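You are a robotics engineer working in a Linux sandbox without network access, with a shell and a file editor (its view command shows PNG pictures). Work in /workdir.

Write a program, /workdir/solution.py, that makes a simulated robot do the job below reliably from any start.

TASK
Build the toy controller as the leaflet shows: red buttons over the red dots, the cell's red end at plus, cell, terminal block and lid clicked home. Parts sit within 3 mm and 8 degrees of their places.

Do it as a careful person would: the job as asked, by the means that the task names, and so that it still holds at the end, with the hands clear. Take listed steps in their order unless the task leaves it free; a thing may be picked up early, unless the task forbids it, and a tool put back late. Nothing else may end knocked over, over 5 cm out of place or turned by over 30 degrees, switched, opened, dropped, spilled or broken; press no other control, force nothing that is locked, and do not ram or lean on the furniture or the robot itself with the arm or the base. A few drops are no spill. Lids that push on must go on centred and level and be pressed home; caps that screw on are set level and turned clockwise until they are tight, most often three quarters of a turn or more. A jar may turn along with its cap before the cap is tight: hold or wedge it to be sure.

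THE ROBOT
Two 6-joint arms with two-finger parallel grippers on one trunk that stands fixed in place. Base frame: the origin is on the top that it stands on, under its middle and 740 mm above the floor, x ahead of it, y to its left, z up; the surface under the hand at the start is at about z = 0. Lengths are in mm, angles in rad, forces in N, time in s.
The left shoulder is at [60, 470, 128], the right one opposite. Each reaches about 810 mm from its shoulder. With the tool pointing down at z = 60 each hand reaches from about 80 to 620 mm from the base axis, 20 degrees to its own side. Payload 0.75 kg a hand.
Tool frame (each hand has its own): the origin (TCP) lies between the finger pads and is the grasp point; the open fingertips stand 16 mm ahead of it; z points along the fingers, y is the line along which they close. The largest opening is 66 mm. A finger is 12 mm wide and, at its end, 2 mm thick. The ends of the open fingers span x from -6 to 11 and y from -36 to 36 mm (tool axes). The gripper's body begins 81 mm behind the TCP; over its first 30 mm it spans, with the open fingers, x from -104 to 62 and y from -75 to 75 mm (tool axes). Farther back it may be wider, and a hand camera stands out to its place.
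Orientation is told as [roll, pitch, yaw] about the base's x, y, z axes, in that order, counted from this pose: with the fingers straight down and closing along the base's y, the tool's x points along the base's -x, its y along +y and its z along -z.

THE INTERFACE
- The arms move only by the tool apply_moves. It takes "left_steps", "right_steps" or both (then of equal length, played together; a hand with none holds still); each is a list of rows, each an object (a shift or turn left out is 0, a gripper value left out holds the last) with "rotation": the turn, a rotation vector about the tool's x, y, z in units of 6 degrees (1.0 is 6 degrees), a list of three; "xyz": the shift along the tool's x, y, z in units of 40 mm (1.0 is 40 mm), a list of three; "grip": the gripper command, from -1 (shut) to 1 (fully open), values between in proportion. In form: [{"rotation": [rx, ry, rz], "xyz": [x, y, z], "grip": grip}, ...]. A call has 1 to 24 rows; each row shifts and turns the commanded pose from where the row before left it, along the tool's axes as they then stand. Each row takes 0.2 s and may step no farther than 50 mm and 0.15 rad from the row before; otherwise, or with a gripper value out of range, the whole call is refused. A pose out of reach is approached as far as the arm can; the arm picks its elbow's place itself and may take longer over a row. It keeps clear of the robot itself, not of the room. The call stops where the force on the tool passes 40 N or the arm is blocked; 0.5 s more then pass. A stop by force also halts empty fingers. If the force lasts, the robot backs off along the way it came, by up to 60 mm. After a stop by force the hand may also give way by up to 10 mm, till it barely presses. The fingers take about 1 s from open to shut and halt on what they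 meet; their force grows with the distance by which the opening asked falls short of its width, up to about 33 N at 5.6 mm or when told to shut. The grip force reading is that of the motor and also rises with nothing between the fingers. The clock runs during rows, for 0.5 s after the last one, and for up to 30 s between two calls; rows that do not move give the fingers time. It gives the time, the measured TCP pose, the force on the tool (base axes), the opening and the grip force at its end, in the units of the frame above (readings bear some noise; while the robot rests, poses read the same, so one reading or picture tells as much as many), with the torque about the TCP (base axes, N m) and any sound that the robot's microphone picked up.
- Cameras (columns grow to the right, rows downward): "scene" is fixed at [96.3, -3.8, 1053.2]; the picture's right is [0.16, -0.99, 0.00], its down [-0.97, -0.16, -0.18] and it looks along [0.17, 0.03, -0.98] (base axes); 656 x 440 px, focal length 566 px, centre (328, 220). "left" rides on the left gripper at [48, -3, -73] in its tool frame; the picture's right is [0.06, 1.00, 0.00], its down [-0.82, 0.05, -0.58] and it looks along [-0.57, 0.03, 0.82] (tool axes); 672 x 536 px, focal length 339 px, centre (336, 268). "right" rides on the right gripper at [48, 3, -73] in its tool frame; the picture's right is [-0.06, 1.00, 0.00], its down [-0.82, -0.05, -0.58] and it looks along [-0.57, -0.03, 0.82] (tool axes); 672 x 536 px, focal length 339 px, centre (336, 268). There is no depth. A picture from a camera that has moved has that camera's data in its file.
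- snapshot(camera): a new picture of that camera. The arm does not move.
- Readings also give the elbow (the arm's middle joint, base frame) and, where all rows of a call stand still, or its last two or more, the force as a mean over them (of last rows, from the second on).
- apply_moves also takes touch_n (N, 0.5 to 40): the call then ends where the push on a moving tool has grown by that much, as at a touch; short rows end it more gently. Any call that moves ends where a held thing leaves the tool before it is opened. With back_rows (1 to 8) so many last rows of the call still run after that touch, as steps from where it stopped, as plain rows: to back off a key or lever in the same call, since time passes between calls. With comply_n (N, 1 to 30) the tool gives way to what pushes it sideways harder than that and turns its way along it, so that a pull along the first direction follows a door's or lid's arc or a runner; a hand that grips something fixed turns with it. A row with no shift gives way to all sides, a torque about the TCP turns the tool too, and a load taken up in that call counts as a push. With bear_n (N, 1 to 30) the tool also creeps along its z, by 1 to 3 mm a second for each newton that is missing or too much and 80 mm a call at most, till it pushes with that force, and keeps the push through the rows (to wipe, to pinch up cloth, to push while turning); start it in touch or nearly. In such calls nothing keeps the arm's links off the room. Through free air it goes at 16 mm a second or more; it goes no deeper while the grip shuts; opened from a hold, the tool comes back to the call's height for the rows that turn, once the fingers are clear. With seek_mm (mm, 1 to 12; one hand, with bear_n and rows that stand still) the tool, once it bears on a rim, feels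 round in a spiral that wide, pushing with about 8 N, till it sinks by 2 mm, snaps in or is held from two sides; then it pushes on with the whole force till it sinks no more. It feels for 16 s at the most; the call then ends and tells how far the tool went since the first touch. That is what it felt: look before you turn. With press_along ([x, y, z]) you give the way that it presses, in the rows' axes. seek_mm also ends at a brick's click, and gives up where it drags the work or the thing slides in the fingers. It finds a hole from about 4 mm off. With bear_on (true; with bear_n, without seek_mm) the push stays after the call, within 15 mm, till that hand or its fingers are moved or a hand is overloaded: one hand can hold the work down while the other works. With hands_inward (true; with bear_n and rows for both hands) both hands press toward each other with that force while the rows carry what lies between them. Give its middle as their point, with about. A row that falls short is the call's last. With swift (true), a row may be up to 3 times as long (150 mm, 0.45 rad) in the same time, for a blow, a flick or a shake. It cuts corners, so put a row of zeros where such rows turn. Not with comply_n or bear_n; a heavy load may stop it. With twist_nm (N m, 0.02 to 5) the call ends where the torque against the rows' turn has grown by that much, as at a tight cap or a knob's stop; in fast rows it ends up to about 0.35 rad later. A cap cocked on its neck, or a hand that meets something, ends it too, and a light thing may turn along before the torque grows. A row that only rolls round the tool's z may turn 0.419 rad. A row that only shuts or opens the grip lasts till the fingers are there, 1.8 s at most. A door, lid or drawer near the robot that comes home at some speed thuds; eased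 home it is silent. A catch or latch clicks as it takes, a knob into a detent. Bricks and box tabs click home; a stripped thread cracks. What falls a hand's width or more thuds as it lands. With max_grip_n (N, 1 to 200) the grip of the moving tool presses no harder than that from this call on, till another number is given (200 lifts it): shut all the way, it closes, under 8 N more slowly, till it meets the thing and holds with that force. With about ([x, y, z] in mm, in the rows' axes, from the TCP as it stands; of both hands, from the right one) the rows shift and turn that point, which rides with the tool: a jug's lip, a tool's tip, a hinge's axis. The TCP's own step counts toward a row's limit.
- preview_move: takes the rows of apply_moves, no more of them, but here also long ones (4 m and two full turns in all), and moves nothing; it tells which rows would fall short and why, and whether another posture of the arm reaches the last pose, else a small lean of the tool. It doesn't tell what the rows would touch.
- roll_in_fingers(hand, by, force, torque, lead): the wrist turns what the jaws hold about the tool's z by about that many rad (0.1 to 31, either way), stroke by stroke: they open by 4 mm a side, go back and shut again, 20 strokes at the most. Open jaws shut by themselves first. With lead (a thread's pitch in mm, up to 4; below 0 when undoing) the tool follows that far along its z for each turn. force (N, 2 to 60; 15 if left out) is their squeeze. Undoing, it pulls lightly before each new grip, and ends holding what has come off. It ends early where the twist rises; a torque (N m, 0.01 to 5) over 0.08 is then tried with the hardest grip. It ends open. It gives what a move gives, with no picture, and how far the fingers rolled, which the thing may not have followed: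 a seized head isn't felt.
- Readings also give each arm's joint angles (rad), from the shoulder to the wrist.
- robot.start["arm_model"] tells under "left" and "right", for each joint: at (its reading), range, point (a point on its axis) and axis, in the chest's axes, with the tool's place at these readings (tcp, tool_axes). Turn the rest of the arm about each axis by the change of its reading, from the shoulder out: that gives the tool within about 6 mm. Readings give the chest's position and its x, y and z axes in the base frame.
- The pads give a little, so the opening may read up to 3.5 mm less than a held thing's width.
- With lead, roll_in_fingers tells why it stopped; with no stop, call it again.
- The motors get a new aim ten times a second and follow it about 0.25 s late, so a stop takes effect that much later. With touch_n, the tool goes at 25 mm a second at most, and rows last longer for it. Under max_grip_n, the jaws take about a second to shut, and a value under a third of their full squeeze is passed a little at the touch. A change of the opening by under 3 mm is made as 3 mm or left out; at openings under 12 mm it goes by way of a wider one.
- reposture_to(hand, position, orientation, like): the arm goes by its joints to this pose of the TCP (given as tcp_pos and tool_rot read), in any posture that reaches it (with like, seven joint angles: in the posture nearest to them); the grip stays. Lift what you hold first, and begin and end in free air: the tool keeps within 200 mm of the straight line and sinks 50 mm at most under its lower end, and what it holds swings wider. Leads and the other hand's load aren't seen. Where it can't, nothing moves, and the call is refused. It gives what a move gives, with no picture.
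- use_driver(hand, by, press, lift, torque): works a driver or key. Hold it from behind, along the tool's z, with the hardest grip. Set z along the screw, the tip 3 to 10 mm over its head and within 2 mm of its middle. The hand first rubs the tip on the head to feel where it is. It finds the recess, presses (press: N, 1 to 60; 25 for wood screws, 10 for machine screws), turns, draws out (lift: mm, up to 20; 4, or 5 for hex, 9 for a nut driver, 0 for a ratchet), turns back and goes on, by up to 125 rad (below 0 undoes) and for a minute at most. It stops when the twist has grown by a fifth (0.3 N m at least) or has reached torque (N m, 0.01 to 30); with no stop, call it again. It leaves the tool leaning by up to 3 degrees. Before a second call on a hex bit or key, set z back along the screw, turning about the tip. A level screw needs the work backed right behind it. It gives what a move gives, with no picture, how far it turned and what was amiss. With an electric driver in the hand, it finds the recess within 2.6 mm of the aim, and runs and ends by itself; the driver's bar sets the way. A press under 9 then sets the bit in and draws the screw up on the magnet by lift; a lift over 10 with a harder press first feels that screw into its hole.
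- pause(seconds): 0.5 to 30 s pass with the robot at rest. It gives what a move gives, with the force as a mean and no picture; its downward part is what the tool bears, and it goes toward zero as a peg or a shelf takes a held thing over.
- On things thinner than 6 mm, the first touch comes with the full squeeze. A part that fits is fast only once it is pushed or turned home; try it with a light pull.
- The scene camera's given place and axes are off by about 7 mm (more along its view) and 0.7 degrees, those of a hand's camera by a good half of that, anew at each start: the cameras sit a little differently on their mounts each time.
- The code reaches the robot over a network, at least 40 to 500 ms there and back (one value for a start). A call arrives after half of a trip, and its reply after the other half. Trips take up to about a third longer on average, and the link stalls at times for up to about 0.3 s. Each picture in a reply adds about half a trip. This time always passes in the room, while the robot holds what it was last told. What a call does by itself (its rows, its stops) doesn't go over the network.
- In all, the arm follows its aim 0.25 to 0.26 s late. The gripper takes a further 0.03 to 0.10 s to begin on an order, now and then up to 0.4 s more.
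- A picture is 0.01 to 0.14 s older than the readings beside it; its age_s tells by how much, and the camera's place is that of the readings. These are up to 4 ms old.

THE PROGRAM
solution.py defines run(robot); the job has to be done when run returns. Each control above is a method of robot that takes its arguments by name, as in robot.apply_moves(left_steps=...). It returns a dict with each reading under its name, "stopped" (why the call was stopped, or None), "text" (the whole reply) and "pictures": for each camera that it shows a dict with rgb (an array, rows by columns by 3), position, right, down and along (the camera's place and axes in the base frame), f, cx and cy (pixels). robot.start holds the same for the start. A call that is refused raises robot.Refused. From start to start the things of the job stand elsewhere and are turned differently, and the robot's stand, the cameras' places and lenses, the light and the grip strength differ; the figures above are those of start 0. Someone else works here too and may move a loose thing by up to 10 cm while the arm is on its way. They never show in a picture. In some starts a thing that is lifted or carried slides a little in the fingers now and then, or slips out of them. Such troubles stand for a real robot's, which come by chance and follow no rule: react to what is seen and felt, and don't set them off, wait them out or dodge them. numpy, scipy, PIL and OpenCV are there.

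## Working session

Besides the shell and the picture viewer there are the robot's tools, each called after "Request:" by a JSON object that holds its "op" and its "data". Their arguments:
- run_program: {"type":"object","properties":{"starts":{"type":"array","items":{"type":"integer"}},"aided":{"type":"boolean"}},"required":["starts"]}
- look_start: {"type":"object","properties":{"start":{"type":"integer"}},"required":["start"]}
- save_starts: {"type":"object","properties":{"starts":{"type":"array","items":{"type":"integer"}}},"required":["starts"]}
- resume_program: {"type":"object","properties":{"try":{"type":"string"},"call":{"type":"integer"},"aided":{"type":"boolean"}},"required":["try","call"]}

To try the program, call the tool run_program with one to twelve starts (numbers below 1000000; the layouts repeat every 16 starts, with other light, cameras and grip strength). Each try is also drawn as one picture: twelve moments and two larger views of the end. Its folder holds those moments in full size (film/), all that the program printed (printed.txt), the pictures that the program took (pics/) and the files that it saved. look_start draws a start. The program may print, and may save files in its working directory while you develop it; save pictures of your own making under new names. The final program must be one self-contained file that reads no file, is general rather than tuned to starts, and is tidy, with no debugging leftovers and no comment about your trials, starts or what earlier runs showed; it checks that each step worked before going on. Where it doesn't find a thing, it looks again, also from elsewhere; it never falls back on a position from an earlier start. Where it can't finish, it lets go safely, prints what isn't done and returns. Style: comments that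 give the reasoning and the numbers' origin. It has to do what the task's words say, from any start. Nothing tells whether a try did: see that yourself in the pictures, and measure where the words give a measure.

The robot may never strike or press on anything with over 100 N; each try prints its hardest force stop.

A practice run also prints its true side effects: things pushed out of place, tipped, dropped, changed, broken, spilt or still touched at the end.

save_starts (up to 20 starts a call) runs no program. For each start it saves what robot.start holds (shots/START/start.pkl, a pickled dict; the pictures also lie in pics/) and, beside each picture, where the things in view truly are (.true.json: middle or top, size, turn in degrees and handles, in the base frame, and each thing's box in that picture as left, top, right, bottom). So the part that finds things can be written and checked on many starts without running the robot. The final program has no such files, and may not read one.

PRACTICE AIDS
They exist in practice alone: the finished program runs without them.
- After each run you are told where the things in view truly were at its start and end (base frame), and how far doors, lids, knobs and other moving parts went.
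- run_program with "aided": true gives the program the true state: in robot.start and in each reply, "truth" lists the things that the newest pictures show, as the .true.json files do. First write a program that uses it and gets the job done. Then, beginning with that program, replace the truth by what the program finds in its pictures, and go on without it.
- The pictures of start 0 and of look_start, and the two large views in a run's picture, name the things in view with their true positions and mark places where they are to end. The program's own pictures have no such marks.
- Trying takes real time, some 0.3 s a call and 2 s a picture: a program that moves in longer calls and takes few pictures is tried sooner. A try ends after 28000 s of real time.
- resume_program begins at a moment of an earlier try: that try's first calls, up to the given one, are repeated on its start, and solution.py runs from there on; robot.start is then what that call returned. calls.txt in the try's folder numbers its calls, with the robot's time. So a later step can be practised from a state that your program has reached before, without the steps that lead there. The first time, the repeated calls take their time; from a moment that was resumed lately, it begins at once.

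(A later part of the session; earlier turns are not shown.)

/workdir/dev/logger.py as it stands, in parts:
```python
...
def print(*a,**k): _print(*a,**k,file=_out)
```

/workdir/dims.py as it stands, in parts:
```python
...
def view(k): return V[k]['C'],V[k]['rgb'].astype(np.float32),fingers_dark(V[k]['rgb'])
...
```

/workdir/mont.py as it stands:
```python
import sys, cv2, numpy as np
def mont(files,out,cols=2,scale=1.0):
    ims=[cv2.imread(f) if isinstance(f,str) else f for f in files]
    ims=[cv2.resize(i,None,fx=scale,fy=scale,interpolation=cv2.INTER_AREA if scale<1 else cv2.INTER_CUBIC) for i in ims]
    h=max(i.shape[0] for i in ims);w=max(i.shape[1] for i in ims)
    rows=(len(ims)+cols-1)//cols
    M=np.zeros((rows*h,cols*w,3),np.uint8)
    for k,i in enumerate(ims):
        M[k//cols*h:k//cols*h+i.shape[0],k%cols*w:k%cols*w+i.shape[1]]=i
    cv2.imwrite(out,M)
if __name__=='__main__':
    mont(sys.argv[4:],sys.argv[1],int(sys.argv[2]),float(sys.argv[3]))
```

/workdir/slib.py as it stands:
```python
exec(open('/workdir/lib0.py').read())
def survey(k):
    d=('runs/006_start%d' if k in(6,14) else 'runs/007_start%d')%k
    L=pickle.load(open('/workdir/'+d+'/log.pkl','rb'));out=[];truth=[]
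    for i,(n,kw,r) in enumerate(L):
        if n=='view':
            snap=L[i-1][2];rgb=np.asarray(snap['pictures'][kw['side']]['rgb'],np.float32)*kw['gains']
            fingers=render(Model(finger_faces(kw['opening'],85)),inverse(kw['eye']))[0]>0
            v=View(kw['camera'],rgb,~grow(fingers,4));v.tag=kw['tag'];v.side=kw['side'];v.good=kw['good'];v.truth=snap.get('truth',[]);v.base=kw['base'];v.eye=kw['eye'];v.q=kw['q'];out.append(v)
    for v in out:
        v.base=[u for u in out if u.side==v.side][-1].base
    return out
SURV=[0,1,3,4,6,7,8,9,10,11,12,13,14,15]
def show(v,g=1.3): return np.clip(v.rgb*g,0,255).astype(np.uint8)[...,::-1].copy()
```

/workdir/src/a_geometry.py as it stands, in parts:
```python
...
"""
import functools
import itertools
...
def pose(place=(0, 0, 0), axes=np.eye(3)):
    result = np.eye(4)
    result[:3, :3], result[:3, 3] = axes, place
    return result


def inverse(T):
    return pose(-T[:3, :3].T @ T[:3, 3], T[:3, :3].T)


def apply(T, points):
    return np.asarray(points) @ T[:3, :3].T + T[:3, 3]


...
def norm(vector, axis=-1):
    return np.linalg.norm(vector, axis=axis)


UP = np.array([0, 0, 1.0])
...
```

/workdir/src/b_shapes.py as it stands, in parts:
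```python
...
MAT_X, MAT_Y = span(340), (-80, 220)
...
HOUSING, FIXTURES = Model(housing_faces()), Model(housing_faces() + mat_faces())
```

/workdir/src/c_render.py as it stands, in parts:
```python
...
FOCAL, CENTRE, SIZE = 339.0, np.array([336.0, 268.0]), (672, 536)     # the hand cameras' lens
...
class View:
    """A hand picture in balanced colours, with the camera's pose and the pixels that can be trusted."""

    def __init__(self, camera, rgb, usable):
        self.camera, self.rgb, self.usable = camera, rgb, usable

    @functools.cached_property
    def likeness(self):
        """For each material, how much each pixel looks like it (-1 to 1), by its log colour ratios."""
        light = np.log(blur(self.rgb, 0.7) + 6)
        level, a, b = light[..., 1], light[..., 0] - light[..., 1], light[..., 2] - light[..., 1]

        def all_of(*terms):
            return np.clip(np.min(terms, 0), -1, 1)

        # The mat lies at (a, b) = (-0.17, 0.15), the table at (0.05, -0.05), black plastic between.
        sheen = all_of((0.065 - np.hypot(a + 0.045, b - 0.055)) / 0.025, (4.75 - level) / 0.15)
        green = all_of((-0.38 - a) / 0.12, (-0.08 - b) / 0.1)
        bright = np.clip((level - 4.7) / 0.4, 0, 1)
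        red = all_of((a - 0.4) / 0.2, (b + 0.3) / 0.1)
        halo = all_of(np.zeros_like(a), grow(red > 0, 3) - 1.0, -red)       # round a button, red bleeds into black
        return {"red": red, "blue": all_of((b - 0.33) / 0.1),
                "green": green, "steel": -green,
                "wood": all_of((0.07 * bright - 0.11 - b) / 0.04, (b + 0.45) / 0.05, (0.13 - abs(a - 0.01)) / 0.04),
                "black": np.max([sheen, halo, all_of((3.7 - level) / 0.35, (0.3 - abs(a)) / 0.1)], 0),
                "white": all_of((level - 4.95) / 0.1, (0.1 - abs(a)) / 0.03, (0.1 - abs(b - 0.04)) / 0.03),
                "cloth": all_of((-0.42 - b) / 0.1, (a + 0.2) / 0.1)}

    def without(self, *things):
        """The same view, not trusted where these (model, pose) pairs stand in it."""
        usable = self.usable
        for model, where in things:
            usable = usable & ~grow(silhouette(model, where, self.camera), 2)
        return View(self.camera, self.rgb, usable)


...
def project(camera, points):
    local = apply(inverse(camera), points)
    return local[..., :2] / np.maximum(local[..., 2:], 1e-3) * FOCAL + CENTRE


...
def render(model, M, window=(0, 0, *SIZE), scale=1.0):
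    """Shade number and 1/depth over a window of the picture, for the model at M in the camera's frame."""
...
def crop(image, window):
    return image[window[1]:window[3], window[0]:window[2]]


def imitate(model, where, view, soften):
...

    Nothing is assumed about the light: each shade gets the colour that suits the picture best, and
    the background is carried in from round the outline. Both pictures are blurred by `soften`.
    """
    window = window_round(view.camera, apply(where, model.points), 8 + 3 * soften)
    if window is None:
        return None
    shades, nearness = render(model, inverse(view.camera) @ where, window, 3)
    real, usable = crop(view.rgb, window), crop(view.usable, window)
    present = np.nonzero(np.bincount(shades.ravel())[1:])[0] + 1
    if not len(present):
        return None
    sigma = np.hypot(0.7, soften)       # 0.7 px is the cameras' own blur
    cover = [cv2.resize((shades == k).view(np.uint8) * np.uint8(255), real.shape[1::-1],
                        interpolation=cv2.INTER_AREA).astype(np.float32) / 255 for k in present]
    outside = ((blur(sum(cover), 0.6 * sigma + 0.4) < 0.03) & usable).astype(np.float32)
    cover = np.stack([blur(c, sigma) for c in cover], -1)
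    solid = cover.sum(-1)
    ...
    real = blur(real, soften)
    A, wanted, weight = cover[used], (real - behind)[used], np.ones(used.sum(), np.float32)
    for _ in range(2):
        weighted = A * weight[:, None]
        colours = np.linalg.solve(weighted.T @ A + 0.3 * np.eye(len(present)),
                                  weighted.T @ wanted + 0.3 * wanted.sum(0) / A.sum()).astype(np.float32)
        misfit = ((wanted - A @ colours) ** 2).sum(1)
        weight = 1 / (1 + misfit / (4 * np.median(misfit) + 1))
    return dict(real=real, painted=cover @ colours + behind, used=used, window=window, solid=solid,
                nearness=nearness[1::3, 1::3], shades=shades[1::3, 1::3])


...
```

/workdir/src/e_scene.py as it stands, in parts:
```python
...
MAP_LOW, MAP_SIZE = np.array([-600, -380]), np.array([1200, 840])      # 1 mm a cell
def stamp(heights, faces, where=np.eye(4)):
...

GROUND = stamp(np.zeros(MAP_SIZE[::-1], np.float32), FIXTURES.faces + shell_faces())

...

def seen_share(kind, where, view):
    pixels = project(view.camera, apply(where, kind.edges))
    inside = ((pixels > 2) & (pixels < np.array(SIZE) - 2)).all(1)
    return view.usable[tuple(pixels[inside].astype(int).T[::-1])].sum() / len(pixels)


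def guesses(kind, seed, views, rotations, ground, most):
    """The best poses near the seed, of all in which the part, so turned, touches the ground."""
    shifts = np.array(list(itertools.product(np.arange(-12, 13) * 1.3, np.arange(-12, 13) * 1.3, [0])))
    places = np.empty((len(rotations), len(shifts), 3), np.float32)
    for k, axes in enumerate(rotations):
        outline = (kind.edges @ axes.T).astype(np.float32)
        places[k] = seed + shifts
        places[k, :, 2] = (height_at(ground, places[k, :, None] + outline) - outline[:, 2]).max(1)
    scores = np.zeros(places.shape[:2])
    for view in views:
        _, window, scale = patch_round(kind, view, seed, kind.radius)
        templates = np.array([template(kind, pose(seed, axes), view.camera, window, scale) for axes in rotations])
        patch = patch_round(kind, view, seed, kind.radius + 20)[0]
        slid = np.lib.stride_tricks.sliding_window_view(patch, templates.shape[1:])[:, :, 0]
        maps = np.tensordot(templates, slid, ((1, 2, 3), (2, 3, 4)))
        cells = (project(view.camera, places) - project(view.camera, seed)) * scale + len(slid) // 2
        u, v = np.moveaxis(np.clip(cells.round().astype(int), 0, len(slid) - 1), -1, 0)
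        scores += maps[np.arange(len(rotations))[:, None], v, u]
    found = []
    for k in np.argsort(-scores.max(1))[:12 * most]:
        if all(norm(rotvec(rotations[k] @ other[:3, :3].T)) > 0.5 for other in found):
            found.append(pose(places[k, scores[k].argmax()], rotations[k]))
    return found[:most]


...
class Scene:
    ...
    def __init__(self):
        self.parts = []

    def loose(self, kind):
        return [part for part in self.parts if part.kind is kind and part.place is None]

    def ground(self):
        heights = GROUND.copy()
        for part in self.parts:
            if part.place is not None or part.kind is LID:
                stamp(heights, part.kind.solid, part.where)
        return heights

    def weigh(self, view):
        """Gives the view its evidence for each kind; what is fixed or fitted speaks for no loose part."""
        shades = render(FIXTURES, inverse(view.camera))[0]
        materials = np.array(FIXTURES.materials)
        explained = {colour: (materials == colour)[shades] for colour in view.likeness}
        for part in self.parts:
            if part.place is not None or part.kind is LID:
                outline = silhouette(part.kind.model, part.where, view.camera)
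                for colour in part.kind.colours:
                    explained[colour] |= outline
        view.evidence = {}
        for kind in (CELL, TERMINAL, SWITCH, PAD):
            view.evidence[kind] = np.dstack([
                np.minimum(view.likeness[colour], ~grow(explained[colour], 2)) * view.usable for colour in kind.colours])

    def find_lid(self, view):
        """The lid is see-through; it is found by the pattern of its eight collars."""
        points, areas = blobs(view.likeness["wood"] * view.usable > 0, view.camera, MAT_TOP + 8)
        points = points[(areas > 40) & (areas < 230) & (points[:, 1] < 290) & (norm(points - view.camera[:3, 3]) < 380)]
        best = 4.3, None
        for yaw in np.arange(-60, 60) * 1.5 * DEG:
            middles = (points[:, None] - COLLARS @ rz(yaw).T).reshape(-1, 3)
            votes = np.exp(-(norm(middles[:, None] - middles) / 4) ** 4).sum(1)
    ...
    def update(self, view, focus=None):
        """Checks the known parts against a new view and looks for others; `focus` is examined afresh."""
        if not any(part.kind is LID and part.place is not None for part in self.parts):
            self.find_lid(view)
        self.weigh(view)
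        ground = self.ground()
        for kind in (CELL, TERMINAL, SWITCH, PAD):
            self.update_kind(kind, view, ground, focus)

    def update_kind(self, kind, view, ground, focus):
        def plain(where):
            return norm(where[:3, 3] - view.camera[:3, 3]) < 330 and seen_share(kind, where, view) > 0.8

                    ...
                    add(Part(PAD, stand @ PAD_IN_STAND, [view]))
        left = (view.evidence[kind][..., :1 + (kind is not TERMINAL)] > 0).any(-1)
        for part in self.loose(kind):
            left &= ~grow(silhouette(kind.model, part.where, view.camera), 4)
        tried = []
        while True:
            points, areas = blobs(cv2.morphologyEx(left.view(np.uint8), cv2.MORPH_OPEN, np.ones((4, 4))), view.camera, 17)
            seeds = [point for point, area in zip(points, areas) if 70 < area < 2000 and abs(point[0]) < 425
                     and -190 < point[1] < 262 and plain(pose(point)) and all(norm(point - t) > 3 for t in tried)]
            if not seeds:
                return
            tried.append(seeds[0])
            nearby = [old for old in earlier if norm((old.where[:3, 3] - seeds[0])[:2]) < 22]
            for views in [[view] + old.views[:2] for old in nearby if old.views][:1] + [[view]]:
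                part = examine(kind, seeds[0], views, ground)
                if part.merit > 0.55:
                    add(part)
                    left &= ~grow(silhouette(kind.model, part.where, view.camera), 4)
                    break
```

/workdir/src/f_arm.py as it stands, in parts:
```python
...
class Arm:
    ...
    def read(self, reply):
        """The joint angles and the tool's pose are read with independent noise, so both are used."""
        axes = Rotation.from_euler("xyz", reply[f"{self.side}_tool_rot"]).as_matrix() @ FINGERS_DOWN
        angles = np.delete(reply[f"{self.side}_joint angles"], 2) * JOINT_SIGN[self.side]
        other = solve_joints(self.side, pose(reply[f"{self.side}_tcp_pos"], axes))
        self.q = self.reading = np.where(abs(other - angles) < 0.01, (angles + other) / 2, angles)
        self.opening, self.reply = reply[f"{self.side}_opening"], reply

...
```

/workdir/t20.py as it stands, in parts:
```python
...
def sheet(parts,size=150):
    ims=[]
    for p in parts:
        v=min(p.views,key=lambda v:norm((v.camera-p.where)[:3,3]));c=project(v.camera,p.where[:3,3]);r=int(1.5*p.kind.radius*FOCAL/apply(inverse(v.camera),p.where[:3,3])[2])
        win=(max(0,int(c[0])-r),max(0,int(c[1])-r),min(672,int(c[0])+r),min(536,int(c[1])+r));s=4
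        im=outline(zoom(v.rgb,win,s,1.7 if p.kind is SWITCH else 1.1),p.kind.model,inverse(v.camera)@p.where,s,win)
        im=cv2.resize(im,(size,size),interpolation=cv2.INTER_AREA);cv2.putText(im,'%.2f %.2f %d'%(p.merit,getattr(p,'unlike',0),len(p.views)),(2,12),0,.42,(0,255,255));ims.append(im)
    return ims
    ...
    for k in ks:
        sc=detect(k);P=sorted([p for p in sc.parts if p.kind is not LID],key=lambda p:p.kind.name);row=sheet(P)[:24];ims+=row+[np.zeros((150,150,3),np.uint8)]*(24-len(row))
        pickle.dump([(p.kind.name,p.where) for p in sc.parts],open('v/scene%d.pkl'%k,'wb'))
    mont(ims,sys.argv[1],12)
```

View /workdir/v/a.png

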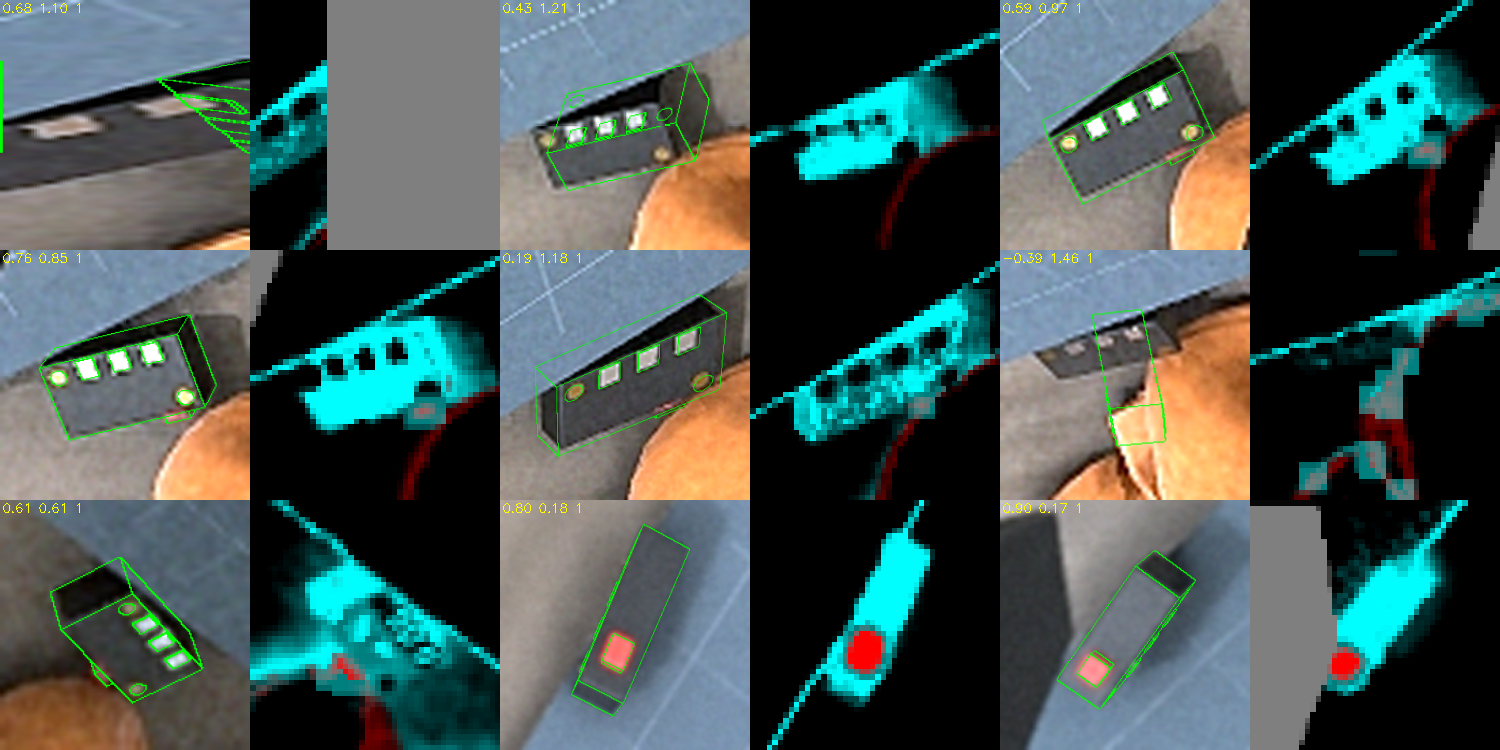

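```bash
cd /workdir && python3 - <<'EOF'
s=open('src/c_render.py').read()
s=s.replace('''    def without(self, *things):''','''    @functools.cached_property
    def fixtures(self):
        """Shades and 1/depth of the mat and all that is fixed to it."""
        return render(FIXTURES, inverse(self.camera))

    def shows(self, points):
        """Which of these points lie in the trusted part of the picture, not behind something fixed."""
        pixels, depths = project(self.camera, points), apply(inverse(self.camera), points)[..., 2]
        u, v = np.moveaxis(np.clip(pixels, 0, np.array(SIZE) - 1).astype(int), -1, 0)
        inside = ((pixels > 2) & (pixels < np.array(SIZE) - 2)).all(-1)
        return inside & self.usable[v, u] & (self.fixtures[1][v, u] * (depths - 3) < 1)

    def without(self, *things):''')
s=s.replace('''        return View(self.camera, self.rgb, usable)''','''        view = copy.copy(self)
        view.usable = usable
        return view''')
s=s.replace('''    real, usable = crop(view.rgb, window), crop(view.usable, window)
''','''    nearness = nearness[1::3, 1::3]
    hidden = (nearness > 0) & (crop(view.fixtures[1], window) * (1 - 3 * nearness) > nearness)
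    real, usable = crop(view.rgb, window), crop(view.usable, window) & ~hidden
''')
s=s.replace('''    return dict(real=real, painted=cover @ colours + behind, used=used, window=window, solid=solid,
                nearness=nearness[1::3, 1::3], shades=shades[1::3, 1::3])''','''    return dict(real=real, painted=cover @ colours + behind, used=used, window=window, nearness=nearness)''')
open('src/c_render.py','w').write(s)
s=open('src/a_geometry.py').read()
s=s.replace("import functools","import copy\nimport functools")
open('src/a_geometry.py','w').write(s)
s=open('src/e_scene.py').read()
a=s.index('def seen_share');b=s.index('def guesses')
s=s[:a]+s[b:]
s=s.replace("seen_share(kind, where, view) > 0.8","view.shows(apply(where, kind.edges)).mean() > 0.85")
s=s.replace("shades = render(FIXTURES, inverse(view.camera))[0]\n        materials = np.array(FIXTURES.materials)\n        explained = {colour: (materials == colour)[shades] for","materials = np.array(FIXTURES.materials)\n        explained = {colour: (materials == colour)[view.fixtures[0]] for")
s=s.replace("plain(pose(point)) and","plain(pose(point + 10 * UP)) and")
s=s.replace("if part.merit > 0.55:","if part.merit > 0.5:")
s=s.replace('''        self.parts = []

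    def loose''','''        self.parts = []
        self.cloth_votes, self.leaflet_feet = np.zeros((2, *COARSE_MAP.shape[:2])), []

    def note_surroundings(self, view):
        """Off the mat stand a leaflet (white) and cloths (orange, yellow); both are to be kept clear of."""
        seen = view.shows(COARSE_MAP) & (norm(COARSE_MAP - view.camera[:3, 3]) < 420)
        u, v = project(view.camera, COARSE_MAP[seen]).astype(int).T
        self.cloth_votes[:, seen] += [view.likeness["cloth"][v, u] > 0, view.likeness["cloth"][v, u] <= 0]
        white = np.zeros(seen.shape, np.uint8)
        white[seen] = (view.likeness["white"][v, u] > 0) & (COARSE_MAP[seen, 1] > MAT_Y[1] + 8)
        first = white.argmax(0)
        # A column's first white cell is the leaflet's foot only if the bare table before it is seen.
        columns = np.nonzero(white.any(0) & seen[first - 3, np.arange(len(first))])[0]
        self.leaflet_feet += [foot for foot in COARSE_MAP[first[columns], columns] if foot[1] < 290]

    def surroundings(self):
        cloth = cv2.morphologyEx((self.cloth_votes[0] > 3 * self.cloth_votes[1]).view(np.uint8), cv2.MORPH_CLOSE, np.ones((7, 7)))
        cloth = cv2.resize(cloth, MAP_SIZE.tolist(), interpolation=cv2.INTER_NEAREST)
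        heights = np.clip(1.5 * (cv2.distanceTransform(cloth, cv2.DIST_L2, 3) - 3), 0, 60)
        # The leaflet is an A3 sheet that leans back by 30 degrees; unseen, it may stand right behind the mat.
        foot = np.percentile(np.array(self.leaflet_feet)[:, 1], 25) - 4 if len(self.leaflet_feet) > 30 else MAT_Y[1] + 15
        sheet = np.clip(1.75 * (np.arange(MAP_SIZE[1]) + MAP_LOW[1] - foot), 0, 270)
        behind = slice(-95 - MAP_LOW[0], 400 - MAP_LOW[0])
        heights[:, behind] = np.maximum(heights[:, behind], sheet[:, None])
        return heights

    def heights(self, but=None):
        heights = np.maximum(GROUND, self.surroundings())
        for part in self.parts:
            if part is not but:
                stamp(heights, part.kind.solid, part.where)
        return heights

    def loose''')
s=s.replace('''        self.weigh(view)
        ground''','''        self.weigh(view)
        self.note_surroundings(view)
        ground''')
s=s.replace('''GROUND = stamp(''','''COARSE_MAP = np.dstack([*np.meshgrid(*(np.arange(1, n, 3) + low for low, n in zip(MAP_LOW, MAP_SIZE))),
                        np.zeros(MAP_SIZE[::-1] // 3)])
GROUND = stamp(''')
open('src/e_scene.py','w').write(s)
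s=open('t20.py').read()
s=s.replace("        pickle.dump([","        H=sc.heights();cv2.imwrite('v/h%d.png'%k,cv2.applyColorMap(np.clip(np.sqrt(H[::-1]/270)*255,0,255).astype(np.uint8),cv2.COLORMAP_TURBO)[60:700]);F=np.array(sc.leaflet_feet);print('   foot',len(F),np.percentile(F[:,1],[2,25,50,90]),np.percentile(F[:,0],[1,99]))\n        pickle.dump((sc.cloth_votes,sc.leaflet_feet),open('v/surr%d.pkl'%k,'wb'));pickle.dump([")
s=s.replace("row=sheet(P)[:24];ims+=row+[np.zeros((150,150,3),np.uint8)]*(24-len(row))","row=sheet(P,100)[:19];ims+=row+[np.zeros((100,100,3),np.uint8)]*(19-len(row))").replace("mont(ims,sys.argv[1],12)","mont(ims,sys.argv[1],19)").replace("(2,12),0,.42","(2,10),0,.36")
open('t20.py','w').write(s)
EOF
export OMP_NUM_THREADS=1 OPENBLAS_NUM_THREADS=1; (python3 t20.py v/a.png 0 1 3 4 6 7 8 > v/a.txt & python3 t20.py v/b.png 9 10 11 12 13 14 15 > v/b.txt; wait); cat v/a.txt v/b.txt; python3 mont.py v/a.png 1 1 v/a.png v/b.png
```

```text
0 [1, 1, 8, 1, 8] 17+15s [('ter', 90, [-157, -18, 16]), ('swi', 89, [-360, 30, 5])]
   foot 859 [233. 260. 260. 263.] [-56.   530.26]
1 [1, 1, 9, 1, 9] 35+5s [('swi', 89, [-147, 238, 5]), ('ter', 90, [-101, 73, 16]), ('swi', 88, [-346, 8, 24])]
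   foot 829 [233. 254. 263. 272.] [-59.   522.16]
3 [1, 1, 8, 1, 8] 15+3s [('ter', 90, [-189, 149, 16])]
   foot 878 [233. 251. 251. 257.] [-80.69 541.69]
4 [1, 1, 9, 1, 8] 16+4s [('swi', 89, [-157, -103, 5]), ('swi', 90, [-320, -104, 5]), ('ter', 90, [-174, 204, 16])]
   foot 894 [233. 260. 260. 263.] [-50.21 526.21]
6 [1, 1, 9, 1, 8] 22+18s [('ter', 89, [-175, 139, 17]), ('swi', 89, [-330, 19, 16]), ('swi', 33, [-265, -90, 14]), ('key', 89, [354, -25, 6]), ('key', 89, [359, 83, 7]), ('key', 89, [369, 106, 6])]
   foot 1009 [233. 245. 248. 251.] [-73.76 525.76]
7 [1, 1, 8, 1, 8] 14+2s [('ter', 89, [-164, 213, 17]), ('key', 89, [366, -33, 7]), ('key', 177, [252, 134, 14])]
   foot 846 [233. 254. 257. 260.] [-56.   533.65]
8 [1, 1, 8, 1, 8] 17+9s [('ter', 90, [-173, 84, 16]), ('swi', 90, [-359, 20, 5])]
   foot 782 [233. 257. 260. 266.] [-68.   550.57]
9 [1, 1, 8, 1, 8] 15+9s [('ter', 89, [-220, 123, 17])]
   foot 793 [233. 272. 275. 275.] [-77.   523.24]
10 [1, 1, 8, 1, 8] 16+2s [('ter', 90, [-171, 102, 16])]
   foot 885 [233. 245. 245. 257.] [-83.   520.48]
11 [1, 1, 9, 1, 9] 16+9s [('swi', 89, [-356, 4, 16]), ('ter', 89, [-205, 135, 16]), ('key', 178, [378, 84, 4])]
   foot 913 [236. 245. 245. 254.] [-37.64 504.64]
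12 [1, 1, 8, 1, 8] 20+22s [('ter', 89, [-196, 190, 17]), ('key', 179, [385, 100, 4]), ('swi', 33, [-207, -90, 14]), ('key', 60, [165, 10, 22])]
   foot 933 [233. 260. 263. 269.] [-59.   519.04]
13 [1, 1, 8, 1, 8] 16+13s [('ter', 89, [-136, 70, 17]), ('key', 179, [379, 66, 4]), ('swi', 88, [-326, -4, 25])]
   foot 802 [233. 251. 260. 269.] [-35.   525.97]
14 [1, 1, 8, 1, 8] 25+24s [('swi', 89, [-110, 244, 14]), ('swi', 89, [-189, 232, 5]), ('ter', 90, [-235, 135, 16]), ('swi', 27, [-240, -93, 13]), ('key', 178, [184, 19, 15]), ('key', 89, [271, 38, 17])]
   foot 924 [236. 269. 269. 275.] [-53. 523.]
15 [1, 1, 8, 1, 8] 12+6s [('ter', 90, [-180, 57, 16])]
   foot 578 [266. 269. 269. 272.] [-56.   409.15]
```

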